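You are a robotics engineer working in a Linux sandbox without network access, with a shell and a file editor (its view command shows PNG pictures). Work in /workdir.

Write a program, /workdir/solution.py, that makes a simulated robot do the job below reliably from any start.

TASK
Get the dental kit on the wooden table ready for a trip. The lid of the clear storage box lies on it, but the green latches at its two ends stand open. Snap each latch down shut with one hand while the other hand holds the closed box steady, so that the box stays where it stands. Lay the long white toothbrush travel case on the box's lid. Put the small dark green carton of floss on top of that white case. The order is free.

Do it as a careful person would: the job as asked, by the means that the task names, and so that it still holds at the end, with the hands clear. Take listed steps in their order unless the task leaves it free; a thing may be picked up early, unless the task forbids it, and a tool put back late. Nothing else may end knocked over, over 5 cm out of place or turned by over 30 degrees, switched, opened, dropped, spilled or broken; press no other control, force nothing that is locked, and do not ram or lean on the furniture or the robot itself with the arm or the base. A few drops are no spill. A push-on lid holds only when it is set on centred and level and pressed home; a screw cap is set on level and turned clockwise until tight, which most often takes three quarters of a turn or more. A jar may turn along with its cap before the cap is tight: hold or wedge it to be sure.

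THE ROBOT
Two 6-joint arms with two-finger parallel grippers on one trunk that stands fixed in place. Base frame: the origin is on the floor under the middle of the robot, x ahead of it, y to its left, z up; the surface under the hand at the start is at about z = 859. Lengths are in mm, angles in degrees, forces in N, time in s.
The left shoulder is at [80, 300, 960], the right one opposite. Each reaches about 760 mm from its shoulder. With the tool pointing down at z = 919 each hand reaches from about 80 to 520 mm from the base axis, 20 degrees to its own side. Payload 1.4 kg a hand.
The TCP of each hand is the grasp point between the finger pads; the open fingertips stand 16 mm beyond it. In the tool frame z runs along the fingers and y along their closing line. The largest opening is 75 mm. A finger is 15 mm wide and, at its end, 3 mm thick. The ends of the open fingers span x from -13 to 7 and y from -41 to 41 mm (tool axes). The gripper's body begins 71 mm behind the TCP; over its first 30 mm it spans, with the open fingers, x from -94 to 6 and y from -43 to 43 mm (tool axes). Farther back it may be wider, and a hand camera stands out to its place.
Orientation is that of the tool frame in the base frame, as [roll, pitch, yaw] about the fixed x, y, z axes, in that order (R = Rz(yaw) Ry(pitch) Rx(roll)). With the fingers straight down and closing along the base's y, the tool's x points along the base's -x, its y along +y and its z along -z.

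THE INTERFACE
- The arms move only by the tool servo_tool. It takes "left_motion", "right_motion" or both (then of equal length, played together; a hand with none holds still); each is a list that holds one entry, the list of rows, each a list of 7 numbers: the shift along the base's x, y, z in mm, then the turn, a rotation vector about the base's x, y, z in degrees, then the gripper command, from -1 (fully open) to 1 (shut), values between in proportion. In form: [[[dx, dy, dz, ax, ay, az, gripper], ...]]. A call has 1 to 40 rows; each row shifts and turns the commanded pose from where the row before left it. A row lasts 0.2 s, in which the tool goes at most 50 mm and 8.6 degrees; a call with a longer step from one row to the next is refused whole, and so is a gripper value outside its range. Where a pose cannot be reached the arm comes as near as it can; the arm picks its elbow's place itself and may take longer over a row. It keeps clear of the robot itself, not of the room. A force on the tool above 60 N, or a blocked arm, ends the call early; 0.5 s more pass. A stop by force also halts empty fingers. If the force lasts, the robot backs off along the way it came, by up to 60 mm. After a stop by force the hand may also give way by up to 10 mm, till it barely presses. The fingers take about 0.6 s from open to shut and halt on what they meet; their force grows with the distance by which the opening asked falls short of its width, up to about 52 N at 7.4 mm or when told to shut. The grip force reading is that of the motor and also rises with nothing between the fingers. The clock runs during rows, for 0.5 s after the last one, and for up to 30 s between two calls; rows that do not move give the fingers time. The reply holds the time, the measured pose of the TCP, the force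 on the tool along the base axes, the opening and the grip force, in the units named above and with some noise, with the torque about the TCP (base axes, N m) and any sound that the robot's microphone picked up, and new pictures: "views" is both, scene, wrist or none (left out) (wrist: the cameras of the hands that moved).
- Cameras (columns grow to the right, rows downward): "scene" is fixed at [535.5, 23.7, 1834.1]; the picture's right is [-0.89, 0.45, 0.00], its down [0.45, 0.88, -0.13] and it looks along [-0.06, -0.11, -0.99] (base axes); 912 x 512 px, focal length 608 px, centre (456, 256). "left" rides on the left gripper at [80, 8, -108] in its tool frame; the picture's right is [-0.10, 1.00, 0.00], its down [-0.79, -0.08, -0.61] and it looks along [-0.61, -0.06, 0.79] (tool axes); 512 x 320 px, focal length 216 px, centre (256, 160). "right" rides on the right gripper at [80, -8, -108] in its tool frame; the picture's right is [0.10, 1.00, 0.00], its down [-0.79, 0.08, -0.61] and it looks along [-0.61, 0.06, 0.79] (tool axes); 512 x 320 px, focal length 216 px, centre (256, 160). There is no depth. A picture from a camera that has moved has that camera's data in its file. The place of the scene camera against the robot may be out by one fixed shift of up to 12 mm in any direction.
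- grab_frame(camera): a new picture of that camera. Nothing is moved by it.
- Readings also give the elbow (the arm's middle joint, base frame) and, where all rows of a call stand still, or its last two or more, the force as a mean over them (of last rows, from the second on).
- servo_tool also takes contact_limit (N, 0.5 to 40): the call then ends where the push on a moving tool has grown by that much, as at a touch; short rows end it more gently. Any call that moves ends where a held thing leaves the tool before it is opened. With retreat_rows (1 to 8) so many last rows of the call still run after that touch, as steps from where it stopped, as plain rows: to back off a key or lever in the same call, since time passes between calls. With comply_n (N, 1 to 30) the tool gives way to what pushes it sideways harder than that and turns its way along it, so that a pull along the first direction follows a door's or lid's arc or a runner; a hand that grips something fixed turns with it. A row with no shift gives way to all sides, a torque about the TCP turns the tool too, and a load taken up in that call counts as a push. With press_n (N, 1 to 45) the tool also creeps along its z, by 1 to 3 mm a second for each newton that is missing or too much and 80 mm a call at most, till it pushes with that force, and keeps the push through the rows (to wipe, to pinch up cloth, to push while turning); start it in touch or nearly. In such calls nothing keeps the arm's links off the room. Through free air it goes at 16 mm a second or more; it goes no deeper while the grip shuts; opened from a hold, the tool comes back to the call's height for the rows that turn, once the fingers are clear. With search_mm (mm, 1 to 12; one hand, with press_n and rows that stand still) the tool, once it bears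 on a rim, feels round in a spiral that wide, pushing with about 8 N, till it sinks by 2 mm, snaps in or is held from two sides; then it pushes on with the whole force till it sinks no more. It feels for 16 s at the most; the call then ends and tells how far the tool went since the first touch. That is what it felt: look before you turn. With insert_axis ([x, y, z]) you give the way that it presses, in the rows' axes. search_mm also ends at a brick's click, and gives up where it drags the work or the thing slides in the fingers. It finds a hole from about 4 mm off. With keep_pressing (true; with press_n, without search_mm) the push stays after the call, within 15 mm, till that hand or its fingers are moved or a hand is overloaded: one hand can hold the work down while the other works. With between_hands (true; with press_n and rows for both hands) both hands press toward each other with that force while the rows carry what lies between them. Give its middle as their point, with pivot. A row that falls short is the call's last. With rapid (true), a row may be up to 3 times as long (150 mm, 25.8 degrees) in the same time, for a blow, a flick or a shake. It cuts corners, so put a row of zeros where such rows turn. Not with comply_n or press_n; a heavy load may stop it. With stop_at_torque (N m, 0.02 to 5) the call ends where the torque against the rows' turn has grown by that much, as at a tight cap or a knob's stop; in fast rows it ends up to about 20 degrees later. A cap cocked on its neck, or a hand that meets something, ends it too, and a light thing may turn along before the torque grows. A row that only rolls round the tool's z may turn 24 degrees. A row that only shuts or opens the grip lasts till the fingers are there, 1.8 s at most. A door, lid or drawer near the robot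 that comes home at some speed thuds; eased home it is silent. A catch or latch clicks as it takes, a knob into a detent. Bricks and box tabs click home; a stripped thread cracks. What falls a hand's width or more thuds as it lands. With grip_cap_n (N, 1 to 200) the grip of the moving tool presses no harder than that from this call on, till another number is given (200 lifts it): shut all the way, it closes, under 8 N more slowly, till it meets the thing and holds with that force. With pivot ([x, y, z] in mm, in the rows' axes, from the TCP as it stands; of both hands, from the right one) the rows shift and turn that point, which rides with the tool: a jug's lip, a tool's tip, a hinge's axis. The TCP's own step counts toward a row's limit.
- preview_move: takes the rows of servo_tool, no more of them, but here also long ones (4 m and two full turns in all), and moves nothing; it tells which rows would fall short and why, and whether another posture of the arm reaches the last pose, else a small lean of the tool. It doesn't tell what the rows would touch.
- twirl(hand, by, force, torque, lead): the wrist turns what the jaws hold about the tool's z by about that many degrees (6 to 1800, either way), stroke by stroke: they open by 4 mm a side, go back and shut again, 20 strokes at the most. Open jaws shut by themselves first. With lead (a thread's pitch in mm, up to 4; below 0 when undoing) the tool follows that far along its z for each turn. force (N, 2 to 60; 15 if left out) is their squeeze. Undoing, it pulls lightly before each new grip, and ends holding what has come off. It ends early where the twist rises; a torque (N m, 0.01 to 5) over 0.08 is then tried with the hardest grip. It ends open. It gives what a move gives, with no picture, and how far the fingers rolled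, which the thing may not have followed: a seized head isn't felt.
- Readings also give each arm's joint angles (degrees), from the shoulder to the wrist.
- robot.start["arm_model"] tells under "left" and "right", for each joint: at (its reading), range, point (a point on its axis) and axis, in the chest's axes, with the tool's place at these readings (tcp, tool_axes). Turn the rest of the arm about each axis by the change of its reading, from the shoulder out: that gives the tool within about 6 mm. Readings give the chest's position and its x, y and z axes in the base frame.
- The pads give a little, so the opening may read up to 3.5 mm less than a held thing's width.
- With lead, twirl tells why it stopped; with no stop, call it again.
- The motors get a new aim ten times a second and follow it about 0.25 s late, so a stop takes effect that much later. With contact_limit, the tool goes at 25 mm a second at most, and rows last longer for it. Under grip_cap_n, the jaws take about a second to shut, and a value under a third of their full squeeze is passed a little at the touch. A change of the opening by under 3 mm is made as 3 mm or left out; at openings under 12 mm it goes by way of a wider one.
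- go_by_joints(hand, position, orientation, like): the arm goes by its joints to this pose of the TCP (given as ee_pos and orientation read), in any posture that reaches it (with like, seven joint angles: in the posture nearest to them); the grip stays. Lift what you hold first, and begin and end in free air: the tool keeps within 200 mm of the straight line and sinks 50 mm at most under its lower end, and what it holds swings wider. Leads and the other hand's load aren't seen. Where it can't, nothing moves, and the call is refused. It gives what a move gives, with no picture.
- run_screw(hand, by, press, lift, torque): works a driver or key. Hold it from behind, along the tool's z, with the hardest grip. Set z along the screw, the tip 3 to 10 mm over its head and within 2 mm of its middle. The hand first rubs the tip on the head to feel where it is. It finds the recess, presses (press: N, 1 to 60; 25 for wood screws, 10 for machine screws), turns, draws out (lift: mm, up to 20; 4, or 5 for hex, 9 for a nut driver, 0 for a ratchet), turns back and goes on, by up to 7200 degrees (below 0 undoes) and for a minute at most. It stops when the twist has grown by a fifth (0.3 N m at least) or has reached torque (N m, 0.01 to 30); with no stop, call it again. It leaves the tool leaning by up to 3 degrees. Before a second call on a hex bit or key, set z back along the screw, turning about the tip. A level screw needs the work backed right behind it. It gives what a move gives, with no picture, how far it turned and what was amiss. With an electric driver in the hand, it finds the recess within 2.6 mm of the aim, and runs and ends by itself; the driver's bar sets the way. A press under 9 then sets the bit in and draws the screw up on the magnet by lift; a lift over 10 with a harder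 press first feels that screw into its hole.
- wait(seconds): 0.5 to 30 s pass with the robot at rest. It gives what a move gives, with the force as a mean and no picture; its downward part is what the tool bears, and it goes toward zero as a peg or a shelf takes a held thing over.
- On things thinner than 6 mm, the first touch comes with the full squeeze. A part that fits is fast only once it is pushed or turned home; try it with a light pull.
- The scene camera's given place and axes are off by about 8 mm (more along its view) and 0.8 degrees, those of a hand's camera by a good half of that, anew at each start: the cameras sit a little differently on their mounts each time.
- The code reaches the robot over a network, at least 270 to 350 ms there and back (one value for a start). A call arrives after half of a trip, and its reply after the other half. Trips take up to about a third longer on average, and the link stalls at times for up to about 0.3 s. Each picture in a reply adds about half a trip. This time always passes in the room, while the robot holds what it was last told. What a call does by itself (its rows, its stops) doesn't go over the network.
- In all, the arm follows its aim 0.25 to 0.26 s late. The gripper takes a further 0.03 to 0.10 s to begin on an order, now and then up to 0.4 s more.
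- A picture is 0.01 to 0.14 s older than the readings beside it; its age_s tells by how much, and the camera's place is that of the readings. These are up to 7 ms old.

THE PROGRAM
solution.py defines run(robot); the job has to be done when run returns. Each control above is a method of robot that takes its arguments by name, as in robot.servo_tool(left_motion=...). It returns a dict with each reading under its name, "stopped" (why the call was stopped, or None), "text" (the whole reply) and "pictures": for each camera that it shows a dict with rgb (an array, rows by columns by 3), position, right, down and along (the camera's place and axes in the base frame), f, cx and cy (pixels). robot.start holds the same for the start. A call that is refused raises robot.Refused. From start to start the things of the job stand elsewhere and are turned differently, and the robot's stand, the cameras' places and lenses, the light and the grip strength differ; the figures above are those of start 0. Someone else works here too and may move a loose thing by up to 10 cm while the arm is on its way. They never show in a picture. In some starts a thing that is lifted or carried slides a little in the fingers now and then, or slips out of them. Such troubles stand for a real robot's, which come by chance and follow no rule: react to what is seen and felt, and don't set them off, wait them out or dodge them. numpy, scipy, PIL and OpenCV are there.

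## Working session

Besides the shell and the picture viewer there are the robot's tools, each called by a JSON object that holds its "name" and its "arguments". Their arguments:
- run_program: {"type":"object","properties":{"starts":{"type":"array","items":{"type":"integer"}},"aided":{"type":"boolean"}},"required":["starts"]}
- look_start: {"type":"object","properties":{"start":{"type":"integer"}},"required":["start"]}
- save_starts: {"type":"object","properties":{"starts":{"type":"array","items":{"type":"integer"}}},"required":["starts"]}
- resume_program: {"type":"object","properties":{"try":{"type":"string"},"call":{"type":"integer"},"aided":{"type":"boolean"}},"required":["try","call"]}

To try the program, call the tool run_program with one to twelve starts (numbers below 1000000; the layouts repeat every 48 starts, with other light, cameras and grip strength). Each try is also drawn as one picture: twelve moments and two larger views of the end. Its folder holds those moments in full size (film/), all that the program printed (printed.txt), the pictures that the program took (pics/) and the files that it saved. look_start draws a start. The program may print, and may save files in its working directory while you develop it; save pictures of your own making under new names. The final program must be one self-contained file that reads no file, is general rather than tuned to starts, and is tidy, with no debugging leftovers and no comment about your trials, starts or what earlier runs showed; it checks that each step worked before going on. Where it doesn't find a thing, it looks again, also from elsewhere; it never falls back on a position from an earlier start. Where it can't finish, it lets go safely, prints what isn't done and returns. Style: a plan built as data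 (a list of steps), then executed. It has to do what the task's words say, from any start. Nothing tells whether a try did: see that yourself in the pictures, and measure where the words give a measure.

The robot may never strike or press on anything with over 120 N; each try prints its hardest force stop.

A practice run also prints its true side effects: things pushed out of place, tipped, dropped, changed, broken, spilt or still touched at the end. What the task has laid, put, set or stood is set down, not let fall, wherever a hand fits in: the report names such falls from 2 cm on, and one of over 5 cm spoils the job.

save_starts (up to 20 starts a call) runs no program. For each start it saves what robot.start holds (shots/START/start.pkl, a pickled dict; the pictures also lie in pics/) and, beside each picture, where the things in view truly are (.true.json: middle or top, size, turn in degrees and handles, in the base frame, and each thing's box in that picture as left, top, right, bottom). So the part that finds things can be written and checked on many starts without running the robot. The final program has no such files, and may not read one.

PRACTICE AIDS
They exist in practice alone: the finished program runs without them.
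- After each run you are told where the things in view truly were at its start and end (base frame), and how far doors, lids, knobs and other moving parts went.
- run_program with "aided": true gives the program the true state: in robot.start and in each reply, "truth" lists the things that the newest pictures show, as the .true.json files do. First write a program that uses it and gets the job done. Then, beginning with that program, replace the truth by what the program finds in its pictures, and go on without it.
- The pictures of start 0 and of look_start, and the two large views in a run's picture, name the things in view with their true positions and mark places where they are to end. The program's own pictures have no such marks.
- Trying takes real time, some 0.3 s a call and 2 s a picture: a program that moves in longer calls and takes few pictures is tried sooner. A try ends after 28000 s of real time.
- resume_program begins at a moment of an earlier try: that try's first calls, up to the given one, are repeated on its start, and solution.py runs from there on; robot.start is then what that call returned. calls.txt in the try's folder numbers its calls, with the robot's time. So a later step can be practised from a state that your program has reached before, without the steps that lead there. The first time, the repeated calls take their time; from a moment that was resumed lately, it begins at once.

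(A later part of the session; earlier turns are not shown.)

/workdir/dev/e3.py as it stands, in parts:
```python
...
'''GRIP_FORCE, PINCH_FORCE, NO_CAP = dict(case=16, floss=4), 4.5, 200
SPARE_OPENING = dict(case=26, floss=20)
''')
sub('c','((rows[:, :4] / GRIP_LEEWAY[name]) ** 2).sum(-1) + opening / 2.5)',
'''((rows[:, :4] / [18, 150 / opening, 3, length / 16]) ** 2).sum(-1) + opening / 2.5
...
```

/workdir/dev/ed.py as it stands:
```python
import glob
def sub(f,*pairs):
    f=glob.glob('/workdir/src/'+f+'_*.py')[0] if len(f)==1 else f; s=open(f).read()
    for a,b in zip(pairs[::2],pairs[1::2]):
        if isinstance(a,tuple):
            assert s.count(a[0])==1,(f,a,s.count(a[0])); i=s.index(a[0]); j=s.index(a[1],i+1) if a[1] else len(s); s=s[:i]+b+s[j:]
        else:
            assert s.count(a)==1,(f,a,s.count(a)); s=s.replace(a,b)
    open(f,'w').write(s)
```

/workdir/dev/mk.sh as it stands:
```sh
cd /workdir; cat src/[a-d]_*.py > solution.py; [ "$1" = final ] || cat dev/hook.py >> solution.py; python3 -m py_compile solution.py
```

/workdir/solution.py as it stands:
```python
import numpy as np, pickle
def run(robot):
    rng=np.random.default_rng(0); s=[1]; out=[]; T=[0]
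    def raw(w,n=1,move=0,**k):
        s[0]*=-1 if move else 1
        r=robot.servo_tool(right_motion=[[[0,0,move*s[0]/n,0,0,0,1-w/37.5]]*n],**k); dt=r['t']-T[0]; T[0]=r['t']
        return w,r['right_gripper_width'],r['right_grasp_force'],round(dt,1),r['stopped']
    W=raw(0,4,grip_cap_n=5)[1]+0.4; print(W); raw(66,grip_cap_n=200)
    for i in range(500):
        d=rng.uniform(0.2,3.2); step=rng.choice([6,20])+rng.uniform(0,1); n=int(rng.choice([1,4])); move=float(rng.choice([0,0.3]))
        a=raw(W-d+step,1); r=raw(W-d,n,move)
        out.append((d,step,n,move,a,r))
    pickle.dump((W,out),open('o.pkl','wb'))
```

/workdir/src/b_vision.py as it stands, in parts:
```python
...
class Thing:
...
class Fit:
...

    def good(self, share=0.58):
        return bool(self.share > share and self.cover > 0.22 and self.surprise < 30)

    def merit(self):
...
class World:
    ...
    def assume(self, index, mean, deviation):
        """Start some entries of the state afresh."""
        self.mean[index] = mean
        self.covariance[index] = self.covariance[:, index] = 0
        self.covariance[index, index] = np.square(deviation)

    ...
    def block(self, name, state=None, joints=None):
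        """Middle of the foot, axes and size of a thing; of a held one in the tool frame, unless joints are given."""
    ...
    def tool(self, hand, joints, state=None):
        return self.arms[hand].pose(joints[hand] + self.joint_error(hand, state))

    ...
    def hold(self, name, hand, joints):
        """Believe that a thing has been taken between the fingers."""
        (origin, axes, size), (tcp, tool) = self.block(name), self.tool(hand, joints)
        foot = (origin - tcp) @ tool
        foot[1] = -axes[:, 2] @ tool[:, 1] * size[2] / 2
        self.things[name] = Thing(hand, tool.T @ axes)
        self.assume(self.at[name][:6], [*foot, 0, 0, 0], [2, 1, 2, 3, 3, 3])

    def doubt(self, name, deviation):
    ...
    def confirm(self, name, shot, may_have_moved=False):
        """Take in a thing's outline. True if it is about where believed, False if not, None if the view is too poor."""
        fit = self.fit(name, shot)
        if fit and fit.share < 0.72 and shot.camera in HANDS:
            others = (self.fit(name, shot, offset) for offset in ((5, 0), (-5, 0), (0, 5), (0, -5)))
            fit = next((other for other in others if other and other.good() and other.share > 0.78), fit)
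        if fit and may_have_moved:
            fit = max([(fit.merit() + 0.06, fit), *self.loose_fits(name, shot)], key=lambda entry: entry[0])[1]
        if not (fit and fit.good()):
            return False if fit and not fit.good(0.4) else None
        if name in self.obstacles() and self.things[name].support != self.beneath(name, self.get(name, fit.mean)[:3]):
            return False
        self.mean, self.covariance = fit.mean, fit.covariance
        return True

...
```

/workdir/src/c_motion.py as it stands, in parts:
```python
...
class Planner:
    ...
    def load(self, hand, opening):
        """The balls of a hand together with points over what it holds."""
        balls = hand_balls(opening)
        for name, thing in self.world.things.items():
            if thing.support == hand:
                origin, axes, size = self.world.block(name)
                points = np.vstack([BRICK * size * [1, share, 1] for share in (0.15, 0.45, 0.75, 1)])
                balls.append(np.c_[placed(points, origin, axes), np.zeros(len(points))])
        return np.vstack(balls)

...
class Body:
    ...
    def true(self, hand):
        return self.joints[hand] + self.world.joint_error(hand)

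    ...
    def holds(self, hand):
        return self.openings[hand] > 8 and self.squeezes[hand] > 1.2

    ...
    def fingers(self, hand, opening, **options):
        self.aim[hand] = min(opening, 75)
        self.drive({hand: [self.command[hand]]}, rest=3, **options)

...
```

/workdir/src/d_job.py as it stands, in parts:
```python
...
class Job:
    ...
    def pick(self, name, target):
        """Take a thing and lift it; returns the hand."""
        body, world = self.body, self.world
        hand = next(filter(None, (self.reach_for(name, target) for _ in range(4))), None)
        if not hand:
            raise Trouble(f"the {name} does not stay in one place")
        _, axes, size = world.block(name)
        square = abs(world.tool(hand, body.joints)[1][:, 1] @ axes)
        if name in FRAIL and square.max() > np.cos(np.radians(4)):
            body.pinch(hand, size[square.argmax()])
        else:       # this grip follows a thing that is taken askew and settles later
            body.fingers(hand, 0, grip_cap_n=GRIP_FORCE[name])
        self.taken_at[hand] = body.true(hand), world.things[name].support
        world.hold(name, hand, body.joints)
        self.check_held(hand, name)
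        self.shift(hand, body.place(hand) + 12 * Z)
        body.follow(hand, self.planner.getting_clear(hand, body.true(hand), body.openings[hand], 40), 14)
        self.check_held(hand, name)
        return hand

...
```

```bash
cd /workdir/dev; cat > e1.py <<'EOF'
from ed import sub
sub('b',
'''    def good(self, share=0.58):
        return bool(self.share > share and self.cover > 0.22 and self.surprise < 30)
''','''    def good(self, share=0.58, cover=0.22):
        return bool(self.share > share and self.cover > cover and self.surprise < 30)
''',
'return False if fit and not fit.good(0.4) else None','return False if fit and not fit.good(0.4, 0.1) else None',
'''        (origin, axes, size), (tcp, tool) = self.block(name), self.tool(hand, joints)
        foot = (origin - tcp) @ tool
        foot[1] = -axes[:, 2] @ tool[:, 1] * size[2] / 2
        self.things[name] = Thing(hand, tool.T @ axes)
        self.assume(self.at[name][:6], [*foot, 0, 0, 0], [2, 1, 2, 3, 3, 3])
''','''        (origin, axes, _), (tcp, tool) = self.block(name), self.tool(hand, joints)
        foot, axes = (origin - tcp) @ tool, tool.T @ axes
        across = axes[:, abs(axes[1]).argmax()]
        foot[1] -= foot @ across / across[1]
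        self.things[name] = Thing(hand, axes)
        self.assume(self.at[name][:6], [*foot, 0, 0, 0], [2, 1, 2, 3, 3, 3])
''',
'"""Believe that a thing has been taken between the fingers."""','"""Believe that a thing is held midway between the fingers."""')
sub('a','SPARE_OPENING = dict(case=26, floss=20)\n','''SPARE_OPENING = dict(case=26, floss=20)
ASKEW = dict(case=11, floss=5)                        # by which a held thing may seem too wide
''')
sub('d',
'''        origin, axes, size = self.world.block(name)
        if not (self.body.holds(hand) and -7 < self.body.openings[hand] - size[abs(axes[1]).argmax()] < 5):
''','''        _, axes, size = self.world.block(name)
        if not (self.body.holds(hand) and -7 < self.body.openings[hand] - size[abs(axes[1]).argmax()] < ASKEW[name]):
''',
'''        if name in FRAIL and square''','''        self.taken_at[hand] = body.true(hand), world.things[name].support
        world.hold(name, hand, body.joints)
        if name in FRAIL and square''',
'''        self.taken_at[hand] = body.true(hand), world.things[name].support
        world.hold(name, hand, body.joints)
        self.check_held''','''        self.check_held''')
EOF
python3 e1.py; sh mk.sh; cat hook.py | head -80; ls /workdir; ls /workdir/tries 2>/dev/null | tail -5
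```

```text
# ---- dev hook
import pickle, copy, time, traceback
_run=run
def run(robot):
    np.set_printoptions(suppress=True,precision=1,linewidth=250)
    L=open('log.txt','w'); D=[]; T={}; N=[0]; W=[None]; B=[None]; MV=[]
    def say(*a): print(*a,file=L,flush=True)
    def note(r):
        t=r.get('truth')
        if t:
            if isinstance(t,dict): t=t.get('things',t)
            T.update({x['name']:x for x in t})
        for p in (r.get('pictures') or {}).values(): p['call']=N[0]
    class Proxy:
        start=robot.start; Refused=robot.Refused
        def __getattr__(s,k):
            def f(**kw):
                r=getattr(robot,k)(**kw); N[0]+=1; note(r)
                ex=[l for l in r['text'].split('\n') if l.startswith('heard') or 'reach' in l or 'stopp' in l or 'itself' in l]
                if ex or r['stopped']: say('   #%d'%N[0],r['stopped'],ex)
                MV.append((N[0],kw,{k:v for k,v in r.items() if k not in('pictures','truth')}))
                return r
            return f
    note(robot.start)
    def wrap(cls,name,before=None,after=None):
        f=getattr(cls,name)
        def g(s,*a,**k):
            if before: before(s,*a,**k)
            r=f(s,*a,**k)
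            if after: after(r,s,*a,**k)
            return r
        setattr(cls,name,g)
    def meta(r,s,camera,picture,*a): s.meta={k:v for k,v in picture.items() if k!='rgb'}
    wrap(Shot,'__init__',None,meta)
    wrap(Body,'__init__',lambda s,*a:B.__setitem__(0,s))
    F=[]
    def snap(w): return w.mean.copy(),w.covariance.copy(),copy.deepcopy({k:vars(t) for k,t in w.things.items()})
    def pre(kind):
        def f(w,*a,**k):
            W[0]=w; F.clear(); sh=[x for x in a if isinstance(x,Shot)][0]
            D.append(dict(kind=kind,args=[x for x in a if x is not sh],kw=k,shot=(sh.camera,sh.meta,sh.joints,sh.openings),before=snap(w),truth=dict(T),mounts=w.mounts))
        return f
    def post(r,w,*a,**k):
        d=D[-1]; d['after']=snap(w); c=d['shot'][0]; j=''
        if c in HANDS: j=w.tool(c,d['shot'][2])[0]-w.tool(c,d['shot'][2],d['before'][0])[0]
        say('  ',len(D)-1,d['kind'],'#%d'%d['shot'][1]['call'],c,d['args'],j,*(F if d['kind']!='find' else sorted([f for f in F if '!' not in f],key=lambda f:int(f[3:].split('/')[0]))[-2:]),r if d['kind']=='find' else '')
    wrap(World,'observe',pre('observe'),post); wrap(World,'find',pre('find'),post)
    wrap(World,'fit',None,lambda f,w,n,s,*a:f and F.append('%s%s%.0f/%.0f/%.0f'%(n[:2],' ' if f.good() else '!',f.share*100,f.cover*100,f.surprise)))
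    for n in('survey','shut_latch','put','withdraw','make_safe','search','release'):
        if hasattr(Job,n): wrap(Job,n,lambda s,*a,n=n,**k:say(n,a,'#%d'%N[0],'cpu %.0f'%time.process_time()))
    wrap(Job,'check_held',lambda s,h,n:say('   width',s.body.openings[h],s.body.squeezes[h],'#%d'%N[0]))
    wrap(Planner,'transfer',None,lambda r,s,*a:r[0]<300 and say('   plan',a,round(r[0]),r[1]))
    wrap(Planner,'latching',None,lambda r,s,*a:say('   plan',*vars(r).values()))
    wrap(Trouble,'__init__',lambda s,*a:say('TROUBLE',*a,'#%d'%N[0]))
    def fol(r,s,h,path,step=30,within=None,free=True):
        if step<=18: say('   go',h,'#%d'%N[0],'err',s.arms[h].pose(s.true(h))[0]-s.arms[h].pose(np.atleast_2d(path)[-1])[0],'F',np.array(MV[-1][2][h+'_force']))
    wrap(Body,'follow',None,fol)
    WAY=[None]
    wrap(Body,'fingers',None,lambda r,s,h,o,grip_cap_n=0:grip_cap_n<200 and say('   fingers',round(o,1),s.openings[h],s.squeezes[h]))
    def sn(s,way): WAY[0]=way
    wrap(Job,'snap_latch',sn)
    def lv(s,way): WAY[0]=None
    wrap(Job,'leave_latch',lv)
    def rd(r,s,reply):
        way=WAY[0]
        if way:
            o,A=s.world.hinge(way.latch); out=[]
            for h,f in((way.pusher,way.finger),(way.holder,0)):
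                p,R=s.world.tool(h,s.joints); out+=[(p+R@(fingertip(f)-(h==way.pusher)*TIP_HALF*np.tanh(4*A[:,1]@R))-o)@A,(np.array(reply[h+'_force'])@A).round().astype(int)]
            say('   push #%d'%N[0],*out)
    wrap(Body,'read',None,rd)
    try: _run(Proxy())
    except Exception: say(traceback.format_exc()); raise
    finally:
        say('END #%d'%N[0],'cpu %.0f'%time.process_time()); pickle.dump((D,MV,{k:v for k,v in robot.start.items() if k!='pictures'}),open('dbg.pkl','wb'))
__pycache__
dev
pics
runs
shots
solution.py
src
start0
```

{"name": "run_program", "arguments": {"starts": [131,145,146,154,155,156,157,158,159,160,161,162], "aided": true}}

```text
start 131: the program ran to its end; ended at 276 s after 108 calls; force stops 0; side effects: none; picture: runs/063_start131/film.png
truly, at the start (base frame, mm): clear storage box middle [483.0, 90.0, 890.0], turned -99.0 degrees; clear box front latch middle [344.0, 118.0, 937.0], turned to 90.0 degrees (shut 0.0, open 90.0); clear box back latch middle [623.0, 72.0, 937.0], turned to 90.0 degrees (shut 0.0, open 90.0); toothbrush travel case middle [497.0, -179.0, 871.0], turned -157.0 degrees; clear box lid middle [483.0, 90.0, 931.0], turned -99.0 degrees; mint floss pack middle [384.0, 228.0, 865.0], turned 87.0 degrees; throat lozenges pack middle [476.0, 276.0, 875.0], turned -178.0 degrees; toothbrush middle [499.0, 118.0, 898.0], turned -99.0 degrees; whitening strips box middle [411.0, 87.0, 874.0], turned -99.0 degrees; floss picks box middle [522.0, 83.0, 874.0], turned -99.0 degrees; guest towel middle [596.0, -459.0, 856.0], its own corners [[334.0, -311.0, 856.0], [338.0, -603.0, 859.0], [840.0, -600.0, 856.0], [836.0, -308.0, 857.0]], 100% lying open; cotton scarf middle [559.0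, 589.0, 856.0], its own corners [[296.0, 834.0, 856.0], [320.0, 338.0, 858.0], [820.0, 349.0, 856.0], [796.0, 845.0, 856.0]], 100% lying open; rechargeable battery middle [700.0, 151.0, 866.0], turned -92.0 degrees; battery tester button middle [719.0, -168.0, 875.0], slid to -0.0 (shut 0.0, open 2.0); rechargeable battery middle [701.0, 120.0, 866.0], turned -88.0 degrees; rechargeable battery middle [702.0, 89.0, 866.0], turned -84.0 degrees
truly, at the end (base frame, mm): clear storage box middle [482.0, 91.0, 890.0], turned -100.0 degrees; clear box front latch middle [351.0, 118.0, 919.0], turned to -0.0 degrees (shut 0.0, open 90.0); clear box back latch middle [614.0, 73.0, 919.0], turned to -0.0 degrees (shut 0.0, open 90.0); toothbrush travel case middle [475.0, 91.0, 953.0], turned -86.0 degrees; clear box lid middle [482.0, 91.0, 931.0], turned -100.0 degrees; mint floss pack middle [475.0, 92.0, 978.0], turned -176.0 degrees; throat lozenges pack middle [476.0, 276.0, 875.0], turned -178.0 degrees; whitening strips box middle [410.0, 88.0, 874.0], turned -100.0 degrees; guest towel middle [596.0, -459.0, 856.0], its own corners [[334.0, -311.0, 856.0], [338.0, -603.0, 859.0], [840.0, -600.0, 856.0], [836.0, -308.0, 857.0]], 100% lying open; toothbrush middle [499.0, 118.0, 898.0], turned -100.0 degrees; cotton scarf middle [559.0, 589.0, 856.0], its own corners [[296.0, 834.0, 856.0], [320.0, 338.0, 858.0], [820.0, 349.0, 856.0], [796.0, 845.0, 856.0]], 100% lying open; floss picks box middle [521.0, 84.0, 874.0], turned -100.0 degrees
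truly, parts that move: clear box front latch turns from 0 (shut) to 90 (open) degrees: 90 at the start, 0 to 90 on the way, -0 at the end; clear box back latch turns from 0 (shut) to 90 (open) degrees: 90 at the start, -0 to 90 on the way, -0 at the end; battery tester button slides from 0 (shut) to 2 (open) mm: -0 at the start, -0 to -0 on the way, -0 at the end

start 145: the program ran to its end; ended at 268 s after 108 calls; force stops 0; side effects: none; picture: runs/063_start145/film.png
truly, at the start (base frame, mm): clear storage box middle [603.0, 62.0, 893.0], turned -175.0 degrees; clear box front latch middle [596.0, 203.0, 940.0], turned to 90.0 degrees (shut 0.0, open 90.0); clear box back latch middle [621.0, -79.0, 940.0], turned to 90.0 degrees (shut 0.0, open 90.0); toothbrush travel case middle [713.0, -183.0, 874.0], turned -14.0 degrees; clear box lid middle [603.0, 62.0, 934.0], turned -175.0 degrees; mint floss pack middle [448.0, 179.0, 867.0], turned -176.0 degrees; whitening strips box middle [582.0, 130.0, 877.0], turned -175.0 degrees; throat lozenges pack middle [654.0, 277.0, 879.0], turned -175.0 degrees; guest towel middle [699.0, -460.0, 859.0], its own corners [[429.0, -327.0, 859.0], [450.0, -618.0, 861.0], [951.0, -587.0, 859.0], [930.0, -296.0, 860.0]], 100% lying open; toothbrush middle [634.0, 53.0, 901.0], turned -175.0 degrees; floss picks box middle [607.0, 22.0, 877.0], turned -175.0 degrees; cotton scarf middle [604.0, 585.0, 858.0], its own corners [[328.0, 815.0, 859.0], [379.0, 321.0, 860.0], [877.0, 359.0, 859.0], [826.0, 853.0, 859.0]], 100% lying open; rechargeable battery middle [769.0, 155.0, 869.0], turned -89.0 degrees; rechargeable battery middle [771.0, 124.0, 869.0], turned -85.0 degrees; battery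 tester button middle [806.0, -162.0, 878.0], slid to -0.0 (shut 0.0, open 2.0); rechargeable battery middle [774.0, 93.0, 869.0], turned -81.0 degrees
truly, at the end (base frame, mm): clear storage box middle [603.0, 61.0, 893.0], turned -175.0 degrees; clear box front latch middle [597.0, 194.0, 921.0], turned to -0.0 degrees (shut 0.0, open 90.0); clear box back latch middle [620.0, -71.0, 921.0], turned to -0.0 degrees (shut 0.0, open 90.0); toothbrush travel case middle [597.0, 56.0, 955.0], turned -6.0 degrees; clear box lid middle [603.0, 61.0, 934.0], turned -175.0 degrees; mint floss pack middle [605.0, 61.0, 981.0], turned 135.0 degrees; cotton scarf middle [604.0, 585.0, 858.0], its own corners [[328.0, 815.0, 859.0], [379.0, 321.0, 860.0], [877.0, 359.0, 859.0], [826.0, 853.0, 859.0]], 100% lying open; throat lozenges pack middle [654.0, 277.0, 879.0], turned -175.0 degrees
truly, parts that move: clear box front latch turns from 0 (shut) to 90 (open) degrees: 90 at the start, -0 to 90 on the way, -0 at the end; clear box back latch turns from 0 (shut) to 90 (open) degrees: 90 at the start, -0 to 90 on the way, -0 at the end; battery tester button slides from 0 (shut) to 2 (open) mm: -0 at the start, -0 to -0 on the way, -0 at the end

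start 146: the program ran to its end; ended at 304 s after 122 calls; force stops 0; side effects: none; picture: runs/063_start146/film.png
truly, at the start (base frame, mm): clear storage box middle [549.0, 41.0, 905.0], turned 175.0 degrees; clear box front latch middle [565.0, 182.0, 952.0], turned to 90.0 degrees (shut 0.0, open 90.0); clear box back latch middle [542.0, -100.0, 952.0], turned to 90.0 degrees (shut 0.0, open 90.0); toothbrush travel case middle [627.0, -166.0, 887.0], turned -108.0 degrees; clear box lid middle [549.0, 41.0, 946.0], turned 175.0 degrees; mint floss pack middle [486.0, 274.0, 879.0], turned 0.0 degrees; whitening strips box middle [540.0, 112.0, 889.0], turned 175.0 degrees; throat lozenges pack middle [648.0, 264.0, 891.0], turned 179.0 degrees; toothbrush middle [578.0, 27.0, 912.0], turned 175.0 degrees; floss picks box middle [546.0, 1.0, 889.0], turned 175.0 degrees; guest towel middle [632.0, -474.0, 870.0], its own corners [[378.0, -313.0, 871.0], [367.0, -604.0, 873.0], [868.0, -627.0, 871.0], [879.0, -335.0, 871.0]], 100% lying open; cotton scarf middle [649.0, 575.0, 870.0], its own corners [[399.0, 833.0, 871.0], [397.0, 337.0, 872.0], [897.0, 321.0, 871.0], [898.0, 818.0, 871.0]], 100% lying open; rechargeable battery middle [767.0, 130.0, 881.0], turned -95.0 degrees; rechargeable battery middle [766.0, 99.0, 881.0], turned -91.0 degrees; rechargeable battery middle [765.0, 68.0, 881.0], turned -87.0 degrees; battery dish middle [765.0, 52.0, 879.0], turned -91.0 degrees
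truly, at the end (base frame, mm): clear storage box middle [550.0, 41.0, 905.0], turned 175.0 degrees; clear box front latch middle [566.0, 173.0, 933.0], turned to -0.0 degrees (shut 0.0, open 90.0); clear box back latch middle [544.0, -92.0, 933.0], turned to -0.0 degrees (shut 0.0, open 90.0); toothbrush travel case middle [548.0, 37.0, 968.0], turned -22.0 degrees; clear box lid middle [550.0, 41.0, 946.0], turned 175.0 degrees; mint floss pack middle [545.0, 33.0, 994.0], turned -68.0 degrees; guest towel middle [632.0, -474.0, 870.0], its own corners [[378.0, -313.0, 871.0], [367.0, -604.0, 873.0], [868.0, -627.0, 871.0], [879.0, -335.0, 871.0]], 100% lying open; whitening strips box middle [541.0, 112.0, 889.0], turned 175.0 degrees; throat lozenges pack middle [648.0, 264.0, 891.0], turned 179.0 degrees
truly, parts that move: clear box front latch turns from 0 (shut) to 90 (open) degrees: 90 at the start, -0 to 90 on the way, -0 at the end; clear box back latch turns from 0 (shut) to 90 (open) degrees: 90 at the start, -0 to 90 on the way, -0 at the end; battery tester button slides from 0 (shut) to 2 (open) mm: -0 at the start, -0 to -0 on the way, -0 at the end

start 154: the program ran to its end; ended at 256 s after 107 calls; force stops 0; side effects: none; picture: runs/063_start154/film.png
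truly, at the start (base frame, mm): clear storage box middle [476.0, 69.0, 889.0], turned 162.0 degrees; clear box front latch middle [525.0, 202.0, 936.0], turned to 90.0 degrees (shut 0.0, open 90.0); clear box back latch middle [437.0, -67.0, 936.0], turned to 90.0 degrees (shut 0.0, open 90.0); toothbrush travel case middle [460.0, -139.0, 870.0], turned -92.0 degrees; clear box lid middle [476.0, 69.0, 930.0], turned 162.0 degrees; mint floss pack middle [446.0, 293.0, 864.0], turned 120.0 degrees; throat lozenges pack middle [552.0, 274.0, 876.0], turned -174.0 degrees; whitening strips box middle [484.0, 140.0, 873.0], turned 162.0 degrees; toothbrush middle [501.0, 48.0, 897.0], turned 162.0 degrees; floss picks box middle [464.0, 31.0, 873.0], turned 162.0 degrees; guest towel middle [668.0, -414.0, 855.0], its own corners [[396.0, -284.0, 855.0], [420.0, -574.0, 858.0], [921.0, -538.0, 855.0], [897.0, -247.0, 856.0]], 100% lying open; rechargeable battery middle [730.0, 202.0, 865.0], turned -88.0 degrees; rechargeable battery middle [733.0, 171.0, 865.0], turned -84.0 degrees; cotton scarf middle [561.0, 630.0, 855.0], its own corners [[282.0, 856.0, 855.0], [339.0, 363.0, 857.0], [837.0, 407.0, 855.0], [780.0, 900.0, 855.0]], 100% lying open; rechargeable battery middle [736.0, 140.0, 865.0], turned -80.0 degrees; battery dish middle [738.0, 124.0, 863.0], turned -84.0 degrees
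truly, at the end (base frame, mm): clear storage box middle [476.0, 69.0, 889.0], turned 162.0 degrees; clear box front latch middle [522.0, 194.0, 918.0], turned to -0.0 degrees (shut 0.0, open 90.0); clear box back latch middle [440.0, -59.0, 918.0], turned to -0.0 degrees (shut 0.0, open 90.0); toothbrush travel case middle [482.0, 71.0, 952.0], turned -19.0 degrees; clear box lid middle [476.0, 69.0, 930.0], turned 162.0 degrees; mint floss pack middle [481.0, 67.0, 978.0], turned 91.0 degrees; throat lozenges pack middle [552.0, 274.0, 876.0], turned -174.0 degrees; whitening strips box middle [483.0, 141.0, 873.0], turned 162.0 degrees; cotton scarf middle [561.0, 630.0, 855.0], its own corners [[282.0, 856.0, 855.0], [339.0, 363.0, 857.0], [837.0, 407.0, 855.0], [780.0, 900.0, 855.0]], 100% lying open; guest towel middle [668.0, -414.0, 855.0], its own corners [[396.0, -284.0, 855.0], [420.0, -574.0, 858.0], [921.0, -538.0, 855.0], [897.0, -247.0, 856.0]], 100% lying open; floss picks box middle [464.0, 31.0, 873.0], turned 162.0 degrees; toothbrush middle [501.0, 49.0, 897.0], turned 162.0 degrees
truly, parts that move: clear box front latch turns from 0 (shut) to 90 (open) degrees: 90 at the start, -0 to 90 on the way, -0 at the end; clear box back latch turns from 0 (shut) to 90 (open) degrees: 90 at the start, -0 to 90 on the way, -0 at the end; battery tester button slides from 0 (shut) to 2 (open) mm: -0 at the start, -0 to -0 on the way, -0 at the end

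start 155: the program ran to its end; ended at 298 s after 118 calls; force stops 0; side effects: none; picture: runs/063_start155/film.png
truly, at the start (base frame, mm): clear storage box middle [523.0, -49.0, 885.0], turned -100.0 degrees; clear box front latch middle [384.0, -19.0, 932.0], turned to 90.0 degrees (shut 0.0, open 90.0); clear box back latch middle [663.0, -70.0, 932.0], turned to 90.0 degrees (shut 0.0, open 90.0); toothbrush travel case middle [573.0, -217.0, 866.0], turned 101.0 degrees; clear box lid middle [523.0, -49.0, 926.0], turned -100.0 degrees; mint floss pack middle [475.0, 166.0, 860.0], turned -115.0 degrees; throat lozenges pack middle [569.0, 205.0, 870.0], turned 179.0 degrees; whitening strips box middle [451.0, -51.0, 869.0], turned -100.0 degrees; floss picks box middle [562.0, -56.0, 869.0], turned -100.0 degrees; toothbrush middle [540.0, -22.0, 893.0], turned -100.0 degrees; cotton scarf middle [656.0, 515.0, 851.0], its own corners [[404.0, 771.0, 851.0], [406.0, 275.0, 853.0], [906.0, 263.0, 851.0], [904.0, 760.0, 851.0]], 100% lying open; guest towel middle [647.0, -534.0, 851.0], its own corners [[391.0, -375.0, 851.0], [383.0, -666.0, 854.0], [884.0, -685.0, 851.0], [893.0, -394.0, 852.0]], 100% lying open; battery tester button middle [783.0, -249.0, 870.0], slid to -0.0 (shut 0.0, open 2.0); battery tester middle [800.0, -236.0, 861.0], turned -99.0 degrees; rechargeable battery middle [775.0, -84.0, 861.0], turned -87.0 degrees; rechargeable battery middle [777.0, 71.0, 861.0], turned -95.0 degrees
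truly, at the end (base frame, mm): clear storage box middle [521.0, -51.0, 885.0], turned -101.0 degrees; clear box front latch middle [391.0, -20.0, 914.0], turned to -0.0 degrees (shut 0.0, open 90.0); clear box back latch middle [652.0, -72.0, 914.0], turned to -0.0 degrees (shut 0.0, open 90.0); toothbrush travel case middle [520.0, -40.0, 948.0], turned 80.0 degrees; clear box lid middle [521.0, -51.0, 926.0], turned -101.0 degrees; mint floss pack middle [513.0, -40.0, 974.0], turned -158.0 degrees; throat lozenges pack middle [569.0, 205.0, 870.0], turned 179.0 degrees; whitening strips box middle [449.0, -52.0, 869.0], turned -101.0 degrees; guest towel middle [647.0, -534.0, 851.0], its own corners [[391.0, -375.0, 851.0], [383.0, -666.0, 854.0], [884.0, -685.0, 851.0], [893.0, -394.0, 852.0]], 100% lying open
truly, parts that move: clear box front latch turns from 0 (shut) to 90 (open) degrees: 90 at the start, -0 to 90 on the way, -0 at the end; clear box back latch turns from 0 (shut) to 90 (open) degrees: 90 at the start, -0 to 90 on the way, -0 at the end; battery tester button slides from 0 (shut) to 2 (open) mm: -0 at the start, -0 to -0 on the way, -0 at the end

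start 156: the program ran to its end; ended at 281 s after 109 calls; force stops 0; side effects: none; picture: runs/063_start156/film.png
truly, at the start (base frame, mm): clear storage box middle [424.0, 75.0, 902.0], turned 179.0 degrees; clear box front latch middle [430.0, 216.0, 949.0], turned to 90.0 degrees (shut 0.0, open 90.0); clear box back latch middle [427.0, -67.0, 949.0], turned to 90.0 degrees (shut 0.0, open 90.0); toothbrush travel case middle [426.0, -181.0, 884.0], turned -152.0 degrees; clear box lid middle [424.0, 75.0, 943.0], turned 179.0 degrees; mint floss pack middle [390.0, 266.0, 877.0], turned -85.0 degrees; whitening strips box middle [410.0, 145.0, 886.0], turned 179.0 degrees; throat lozenges pack middle [496.0, 284.0, 887.0], turned 179.0 degrees; toothbrush middle [454.0, 62.0, 910.0], turned 179.0 degrees; floss picks box middle [423.0, 35.0, 886.0], turned 179.0 degrees; guest towel middle [602.0, -456.0, 868.0], its own corners [[346.0, -297.0, 868.0], [338.0, -588.0, 870.0], [840.0, -607.0, 868.0], [848.0, -315.0, 869.0]], 100% lying open; cotton scarf middle [610.0, 593.0, 868.0], its own corners [[358.0, 850.0, 868.0], [361.0, 353.0, 869.0], [860.0, 342.0, 868.0], [858.0, 838.0, 868.0]], 100% lying open
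truly, at the end (base frame, mm): clear storage box middle [421.0, 75.0, 902.0], turned 179.0 degrees; clear box front latch middle [428.0, 208.0, 930.0], turned to -0.0 degrees (shut 0.0, open 90.0); clear box back latch middle [425.0, -58.0, 930.0], turned to -0.0 degrees (shut 0.0, open 90.0); toothbrush travel case middle [422.0, 68.0, 965.0], turned 172.0 degrees; clear box lid middle [421.0, 75.0, 943.0], turned 179.0 degrees; mint floss pack middle [423.0, 71.0, 991.0], turned -97.0 degrees; throat lozenges pack middle [496.0, 284.0, 887.0], turned 179.0 degrees; whitening strips box middle [407.0, 145.0, 886.0], turned 179.0 degrees; guest towel middle [602.0, -456.0, 868.0], its own corners [[346.0, -297.0, 868.0], [338.0, -588.0, 870.0], [840.0, -607.0, 868.0], [848.0, -315.0, 869.0]], 100% lying open; toothbrush middle [451.0, 62.0, 910.0], turned 179.0 degrees; floss picks box middle [421.0, 35.0, 886.0], turned 179.0 degrees; cotton scarf middle [610.0, 593.0, 868.0], its own corners [[358.0, 850.0, 868.0], [361.0, 353.0, 869.0], [860.0, 342.0, 868.0], [858.0, 838.0, 868.0]], 100% lying open
truly, parts that move: clear box front latch turns from 0 (shut) to 90 (open) degrees: 90 at the start, -0 to 90 on the way, -0 at the end; clear box back latch turns from 0 (shut) to 90 (open) degrees: 90 at the start, -0 to 90 on the way, -0 at the end; battery tester button slides from 0 (shut) to 2 (open) mm: -0 at the start, -0 to -0 on the way, -0 at the end

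start 157: the program ran to its end; ended at 299 s after 116 calls; force stops 0; side effects: none; picture: runs/063_start157/film.png
truly, at the start (base frame, mm): clear storage box middle [501.0, -56.0, 902.0], turned 100.0 degrees; clear box front latch middle [642.0, -37.0, 949.0], turned to 90.0 degrees (shut 0.0, open 90.0); clear box back latch middle [362.0, -85.0, 949.0], turned to 90.0 degrees (shut 0.0, open 90.0); toothbrush travel case middle [535.0, -270.0, 883.0], turned -103.0 degrees; clear box lid middle [501.0, -56.0, 942.0], turned 100.0 degrees; mint floss pack middle [535.0, 159.0, 876.0], turned 104.0 degrees; throat lozenges pack middle [564.0, 209.0, 887.0], turned 174.0 degrees; toothbrush middle [494.0, -88.0, 909.0], turned 100.0 degrees; floss picks box middle [462.0, -63.0, 886.0], turned 100.0 degrees; guest towel middle [565.0, -534.0, 867.0], its own corners [[327.0, -350.0, 867.0], [289.0, -639.0, 870.0], [786.0, -708.0, 867.0], [825.0, -419.0, 868.0]], 100% lying open; cotton scarf middle [681.0, 509.0, 867.0], its own corners [[456.0, 789.0, 867.0], [408.0, 295.0, 869.0], [904.0, 233.0, 867.0], [952.0, 727.0, 868.0]], 100% lying open; whitening strips box middle [568.0, -30.0, 886.0], turned 100.0 degrees; battery tester button middle [729.0, -264.0, 887.0], slid to -0.0 (shut 0.0, open 2.0); rechargeable battery middle [756.0, 55.0, 877.0], turned -100.0 degrees; battery tester middle [747.0, -253.0, 878.0], turned -104.0 degrees
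truly, at the end (base frame, mm): clear storage box middle [509.0, -54.0, 902.0], turned 98.0 degrees; clear box front latch middle [641.0, -40.0, 930.0], turned to -0.0 degrees (shut 0.0, open 90.0); clear box back latch middle [378.0, -78.0, 930.0], turned to -0.0 degrees (shut 0.0, open 90.0); toothbrush travel case middle [497.0, -60.0, 965.0], turned -78.0 degrees; clear box lid middle [509.0, -54.0, 942.0], turned 98.0 degrees; mint floss pack middle [491.0, -60.0, 991.0], turned 29.0 degrees; guest towel middle [565.0, -534.0, 867.0], its own corners [[327.0, -350.0, 867.0], [289.0, -639.0, 870.0], [786.0, -708.0, 867.0], [825.0, -419.0, 868.0]], 100% lying open; throat lozenges pack middle [564.0, 209.0, 887.0], turned 174.0 degrees; toothbrush middle [501.0, -85.0, 909.0], turned 98.0 degrees; floss picks box middle [469.0, -60.0, 886.0], turned 98.0 degrees
truly, parts that move: clear box front latch turns from 0 (shut) to 90 (open) degrees: 90 at the start, -0 to 90 on the way, -0 at the end; clear box back latch turns from 0 (shut) to 90 (open) degrees: 90 at the start, -0 to 90 on the way, -0 at the end; battery tester button slides from 0 (shut) to 2 (open) mm: -0 at the start, -0 to -0 on the way, -0 at the end

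start 158: the program ran to its end; ended at 430 s after 158 calls; force stops 0; side effects: none; picture: runs/063_start158/film.png
truly, at the start (base frame, mm): clear storage box middle [572.0, 31.0, 903.0], turned 145.0 degrees; clear box front latch middle [657.0, 144.0, 950.0], turned to 90.0 degrees (shut 0.0, open 90.0); clear box back latch middle [495.0, -89.0, 950.0], turned to 90.0 degrees (shut 0.0, open 90.0); toothbrush travel case middle [477.0, -171.0, 885.0], turned -90.0 degrees; clear box lid middle [572.0, 31.0, 944.0], turned 145.0 degrees; mint floss pack middle [409.0, 204.0, 878.0], turned -178.0 degrees; guest towel middle [585.0, -421.0, 869.0], its own corners [[345.0, -239.0, 869.0], [310.0, -528.0, 871.0], [807.0, -593.0, 869.0], [843.0, -303.0, 870.0]], 100% lying open; throat lozenges pack middle [609.0, 276.0, 889.0], turned 174.0 degrees; whitening strips box middle [599.0, 97.0, 887.0], turned 145.0 degrees; floss picks box middle [549.0, -2.0, 887.0], turned 145.0 degrees; toothbrush middle [590.0, 4.0, 911.0], turned 145.0 degrees
truly, at the end (base frame, mm): clear storage box middle [571.0, 31.0, 903.0], turned 145.0 degrees; clear box front latch middle [650.0, 137.0, 931.0], turned to -0.0 degrees (shut 0.0, open 90.0); clear box back latch middle [499.0, -82.0, 931.0], turned to -0.0 degrees (shut 0.0, open 90.0); toothbrush travel case middle [564.0, 30.0, 966.0], turned -43.0 degrees; clear box lid middle [571.0, 31.0, 944.0], turned 145.0 degrees; mint floss pack middle [564.0, 29.0, 993.0], turned -136.0 degrees; guest towel middle [585.0, -421.0, 869.0], its own corners [[345.0, -239.0, 869.0], [310.0, -528.0, 871.0], [807.0, -593.0, 869.0], [843.0, -303.0, 870.0]], 100% lying open; throat lozenges pack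 middle [609.0, 276.0, 889.0], turned 174.0 degrees
truly, parts that move: clear box front latch turns from 0 (shut) to 90 (open) degrees: 90 at the start, -0 to 90 on the way, -0 at the end; clear box back latch turns from 0 (shut) to 90 (open) degrees: 90 at the start, -0 to 90 on the way, -0 at the end; battery tester button slides from 0 (shut) to 2 (open) mm: -0 at the start, -0 to -0 on the way, -0 at the end

start 159: the program ran to its end; ended at 307 s after 115 calls; force stops 0; side effects: none; picture: runs/063_start159/film.png
truly, at the start (base frame, mm): clear storage box middle [556.0, 134.0, 889.0], turned 117.0 degrees; clear box front latch middle [685.0, 194.0, 936.0], turned to 90.0 degrees (shut 0.0, open 90.0); clear box back latch middle [433.0, 65.0, 936.0], turned to 90.0 degrees (shut 0.0, open 90.0); toothbrush travel case middle [567.0, -122.0, 870.0], turned 105.0 degrees; clear box lid middle [556.0, 134.0, 930.0], turned 117.0 degrees; mint floss pack middle [459.0, 300.0, 863.0], turned 134.0 degrees; throat lozenges pack middle [521.0, 321.0, 873.0], turned -176.0 degrees; floss picks box middle [521.0, 116.0, 873.0], turned 117.0 degrees; whitening strips box middle [612.0, 180.0, 873.0], turned 117.0 degrees; toothbrush middle [559.0, 102.0, 897.0], turned 117.0 degrees; guest towel middle [675.0, -409.0, 855.0], its own corners [[408.0, -270.0, 855.0], [422.0, -561.0, 857.0], [924.0, -540.0, 855.0], [909.0, -249.0, 856.0]], 100% lying open; rechargeable battery middle [757.0, 205.0, 865.0], turned -90.0 degrees; rechargeable battery middle [759.0, 174.0, 865.0], turned -86.0 degrees; cotton scarf middle [601.0, 638.0, 854.0], its own corners [[330.0, 874.0, 855.0], [371.0, 379.0, 856.0], [870.0, 407.0, 855.0],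 [829.0, 902.0, 855.0]], 100% lying open; rechargeable battery middle [761.0, 143.0, 865.0], turned -82.0 degrees; battery dish middle [762.0, 127.0, 863.0], turned -86.0 degrees
truly, at the end (base frame, mm): clear storage box middle [556.0, 135.0, 889.0], turned 118.0 degrees; clear box front latch middle [676.0, 192.0, 917.0], turned to -0.0 degrees (shut 0.0, open 90.0); clear box back latch middle [440.0, 69.0, 917.0], turned to -0.0 degrees (shut 0.0, open 90.0); toothbrush travel case middle [548.0, 123.0, 951.0], turned 126.0 degrees; clear box lid middle [556.0, 135.0, 930.0], turned 118.0 degrees; mint floss pack middle [547.0, 122.0, 977.0], turned -161.0 degrees; throat lozenges pack middle [521.0, 321.0, 873.0], turned -176.0 degrees; floss picks box middle [521.0, 116.0, 873.0], turned 118.0 degrees; toothbrush middle [559.0, 103.0, 897.0], turned 118.0 degrees; whitening strips box middle [611.0, 181.0, 873.0], turned 118.0 degrees; guest towel middle [675.0, -409.0, 855.0], its own corners [[408.0, -270.0, 855.0], [422.0, -561.0, 857.0], [924.0, -540.0, 855.0], [909.0, -249.0, 856.0]], 100% lying open; cotton scarf middle [601.0, 638.0, 854.0], its own corners [[330.0, 874.0, 855.0], [371.0, 379.0, 856.0], [870.0, 407.0, 855.0], [829.0, 902.0, 855.0]], 100% lying open
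truly, parts that move: clear box front latch turns from 0 (shut) to 90 (open) degrees: 90 at the start, 0 to 90 on the way, -0 at the end; clear box back latch turns from 0 (shut) to 90 (open) degrees: 90 at the start, 0 to 90 on the way, -0 at the end; battery tester button slides from 0 (shut) to 2 (open) mm: -0 at the start, -0 to -0 on the way, -0 at the end

start 160: the program ran to its end; ended at 703 s after 263 calls; force stops 0; side effects: green pack broken; picture: runs/063_start160/film.png
truly, at the start (base frame, mm): clear storage box middle [561.0, 7.0, 891.0], turned 156.0 degrees; clear box front latch middle [622.0, 135.0, 938.0], turned to 90.0 degrees (shut 0.0, open 90.0); clear box back latch middle [508.0, -124.0, 938.0], turned to 90.0 degrees (shut 0.0, open 90.0); toothbrush travel case middle [457.0, -206.0, 873.0], turned 98.0 degrees; clear box lid middle [561.0, 7.0, 932.0], turned 156.0 degrees; mint floss pack middle [571.0, 303.0, 866.0], turned -117.0 degrees; throat lozenges pack middle [598.0, 215.0, 878.0], turned 178.0 degrees; guest towel middle [623.0, -453.0, 857.0], its own corners [[371.0, -288.0, 857.0], [356.0, -579.0, 860.0], [857.0, -609.0, 857.0], [873.0, -317.0, 858.0]], 100% lying open; whitening strips box middle [575.0, 77.0, 875.0], turned 156.0 degrees; floss picks box middle [544.0, -29.0, 875.0], turned 156.0 degrees; toothbrush middle [583.0, -16.0, 899.0], turned 156.0 degrees; battery tester button middle [765.0, -170.0, 876.0], slid to -0.0 (shut 0.0, open 2.0); cotton scarf middle [655.0, 596.0, 857.0], its own corners [[409.0, 858.0, 857.0], [400.0, 361.0, 859.0], [899.0, 339.0, 857.0], [908.0, 835.0, 857.0]], 100% lying open; rechargeable battery middle [766.0, 150.0, 867.0], turned -96.0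 degrees; battery tester middle [782.0, -158.0, 867.0], turned -100.0 degrees; rechargeable battery middle [765.0, 119.0, 867.0], turned -92.0 degrees
truly, at the end (base frame, mm): clear storage box middle [560.0, 7.0, 891.0], turned 157.0 degrees; clear box front latch middle [617.0, 128.0, 920.0], turned to -0.0 degrees (shut 0.0, open 90.0); clear box back latch middle [512.0, -117.0, 920.0], turned to -0.0 degrees (shut 0.0, open 90.0); toothbrush travel case middle [556.0, 7.0, 954.0], turned 147.0 degrees; clear box lid middle [560.0, 7.0, 932.0], turned 157.0 degrees; mint floss pack middle [580.0, 310.0, 866.0], turned -124.0 degrees; guest towel middle [623.0, -453.0, 857.0], its own corners [[371.0, -288.0, 857.0], [356.0, -579.0, 860.0], [857.0, -609.0, 857.0], [873.0, -317.0, 858.0]], 100% lying open; throat lozenges pack middle [598.0, 215.0, 878.0], turned 178.0 degrees
truly, parts that move: clear box front latch turns from 0 (shut) to 90 (open) degrees: 90 at the start, -0 to 90 on the way, -0 at the end; clear box back latch turns from 0 (shut) to 90 (open) degrees: 90 at the start, -0 to 90 on the way, -0 at the end; battery tester button slides from 0 (shut) to 2 (open) mm: -0 at the start, -0 to -0 on the way, -0 at the end
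Not done: put the floss on the case (the floss is not squarely between the fingers)
Not done: take the hands clear and check the result (the floss is not on the case)

start 161: the program ran to its end; ended at 271 s after 114 calls; force stops 0; side effects: none; picture: runs/063_start161/film.png
truly, at the start (base frame, mm): clear storage box middle [477.0, 16.0, 897.0], turned 173.0 degrees; clear box front latch middle [498.0, 156.0, 944.0], turned to 90.0 degrees (shut 0.0, open 90.0); clear box back latch middle [465.0, -126.0, 944.0], turned to 90.0 degrees (shut 0.0, open 90.0); toothbrush travel case middle [393.0, -229.0, 878.0], turned -58.0 degrees; clear box lid middle [477.0, 16.0, 938.0], turned 173.0 degrees; mint floss pack middle [442.0, 282.0, 872.0], turned 2.0 degrees; throat lozenges pack middle [556.0, 237.0, 882.0], turned 174.0 degrees; guest towel middle [557.0, -505.0, 863.0], its own corners [[318.0, -323.0, 863.0], [282.0, -612.0, 866.0], [779.0, -678.0, 863.0], [815.0, -388.0, 864.0]], 100% lying open; whitening strips box middle [470.0, 87.0, 881.0], turned 173.0 degrees; battery tester button middle [719.0, -234.0, 882.0], slid to -0.0 (shut 0.0, open 2.0); battery tester middle [737.0, -223.0, 873.0], turned -104.0 degrees; floss picks box middle [472.0, -24.0, 881.0], turned 173.0 degrees; toothbrush middle [505.0, 0.0, 905.0], turned 173.0 degrees; rechargeable battery middle [727.0, -69.0, 873.0], turned -92.0 degrees; rechargeable battery middle [730.0, -38.0, 873.0], turned -96.0 degrees; cotton scarf middle [664.0, 538.0, 863.0], its own corners [[438.0, 817.0, 863.0], [393.0, 323.0, 865.0], [889.0, 264.0, 863.0], [934.0, 759.0, 863.0]], 100% lying open
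truly, at the end (base frame, mm): clear storage box middle [475.0, 15.0, 897.0], turned 173.0 degrees; clear box front latch middle [496.0, 146.0, 925.0], turned to -0.0 degrees (shut 0.0, open 90.0); clear box back latch middle [465.0, -118.0, 925.0], turned to -0.0 degrees (shut 0.0, open 90.0); toothbrush travel case middle [482.0, 18.0, 960.0], turned -7.0 degrees; clear box lid middle [475.0, 15.0, 938.0], turned 173.0 degrees; mint floss pack middle [481.0, 16.0, 986.0], turned -74.0 degrees; guest towel middle [557.0, -505.0, 863.0], its own corners [[318.0, -323.0, 863.0], [282.0, -612.0, 866.0], [779.0, -678.0, 863.0], [815.0, -388.0, 864.0]], 100% lying open; throat lozenges pack middle [556.0, 237.0, 882.0], turned 174.0 degrees; whitening strips box middle [468.0, 86.0, 881.0], turned 173.0 degrees; floss picks box middle [471.0, -25.0, 881.0], turned 173.0 degrees
truly, parts that move: clear box front latch turns from 0 (shut) to 90 (open) degrees: 90 at the start, -0 to 90 on the way, -0 at the end; clear box back latch turns from 0 (shut) to 90 (open) degrees: 90 at the start, -0 to 90 on the way, -0 at the end; battery tester button slides from 0 (shut) to 2 (open) mm: -0 at the start, -0 to -0 on the way, -0 at the end

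start 162: the program ran to its end; ended at 256 s after 105 calls; force stops 0; side effects: none; picture: runs/063_start162/film.png
truly, at the start (base frame, mm): clear storage box middle [475.0, -15.0, 888.0], turned -177.0 degrees; clear box front latch middle [473.0, 127.0, 935.0], turned to 90.0 degrees (shut 0.0, open 90.0); clear box back latch middle [488.0, -156.0, 935.0], turned to 90.0 degrees (shut 0.0, open 90.0); toothbrush travel case middle [551.0, -224.0, 870.0], turned 73.0 degrees; clear box lid middle [475.0, -15.0, 929.0], turned -177.0 degrees; mint floss pack middle [444.0, 225.0, 863.0], turned -57.0 degrees; throat lozenges pack middle [591.0, 174.0, 875.0], turned 175.0 degrees; whitening strips box middle [457.0, 55.0, 872.0], turned -177.0 degrees; floss picks box middle [477.0, -54.0, 872.0], turned -177.0 degrees; toothbrush middle [506.0, -25.0, 896.0], turned -177.0 degrees; guest towel middle [579.0, -527.0, 854.0], its own corners [[336.0, -349.0, 854.0], [307.0, -639.0, 857.0], [805.0, -694.0, 854.0], [835.0, -404.0, 855.0]], 100% lying open; battery tester button middle [735.0, -251.0, 873.0], slid to -0.0 (shut 0.0, open 2.0); cotton scarf middle [664.0, 519.0, 854.0], its own corners [[432.0, 793.0, 854.0], [398.0, 298.0, 856.0], [895.0, 250.0, 854.0], [929.0, 745.0, 854.0]], 100% lying open; battery tester middle [753.0, -241.0, 864.0], turned -103.0 degrees; rechargeable battery middle [740.0, -87.0, 864.0], turned -91.0 degrees; rechargeable battery middle [743.0, -56.0, 864.0], turned -95.0 degrees
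truly, at the end (base frame, mm): clear storage box middle [475.0, -15.0, 888.0], turned -177.0 degrees; clear box front latch middle [473.0, 118.0, 917.0], turned to -0.0 degrees (shut 0.0, open 90.0); clear box back latch middle [487.0, -148.0, 917.0], turned to -0.0 degrees (shut 0.0, open 90.0); toothbrush travel case middle [468.0, -18.0, 951.0], turned 171.0 degrees; clear box lid middle [475.0, -15.0, 929.0], turned -177.0 degrees; mint floss pack middle [469.0, -20.0, 977.0], turned -78.0 degrees; guest towel middle [579.0, -527.0, 854.0], its own corners [[336.0, -349.0, 854.0], [307.0, -639.0, 857.0], [805.0, -694.0, 854.0], [835.0, -404.0, 855.0]], 100% lying open; whitening strips box middle [456.0, 54.0, 872.0], turned -177.0 degrees; floss picks box middle [477.0, -55.0, 872.0], turned -177.0 degrees; throat lozenges pack middle [591.0, 174.0, 875.0], turned 175.0 degrees
truly, parts that move: clear box front latch turns from 0 (shut) to 90 (open) degrees: 90 at the start, -0 to 90 on the way, -0 at the end; clear box back latch turns from 0 (shut) to 90 (open) degrees: 90 at the start, -0 to 90 on the way, -0 at the end; battery tester button slides from 0 (shut) to 2 (open) mm: -0 at the start, -0 to -0 on the way, -0 at the end
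```

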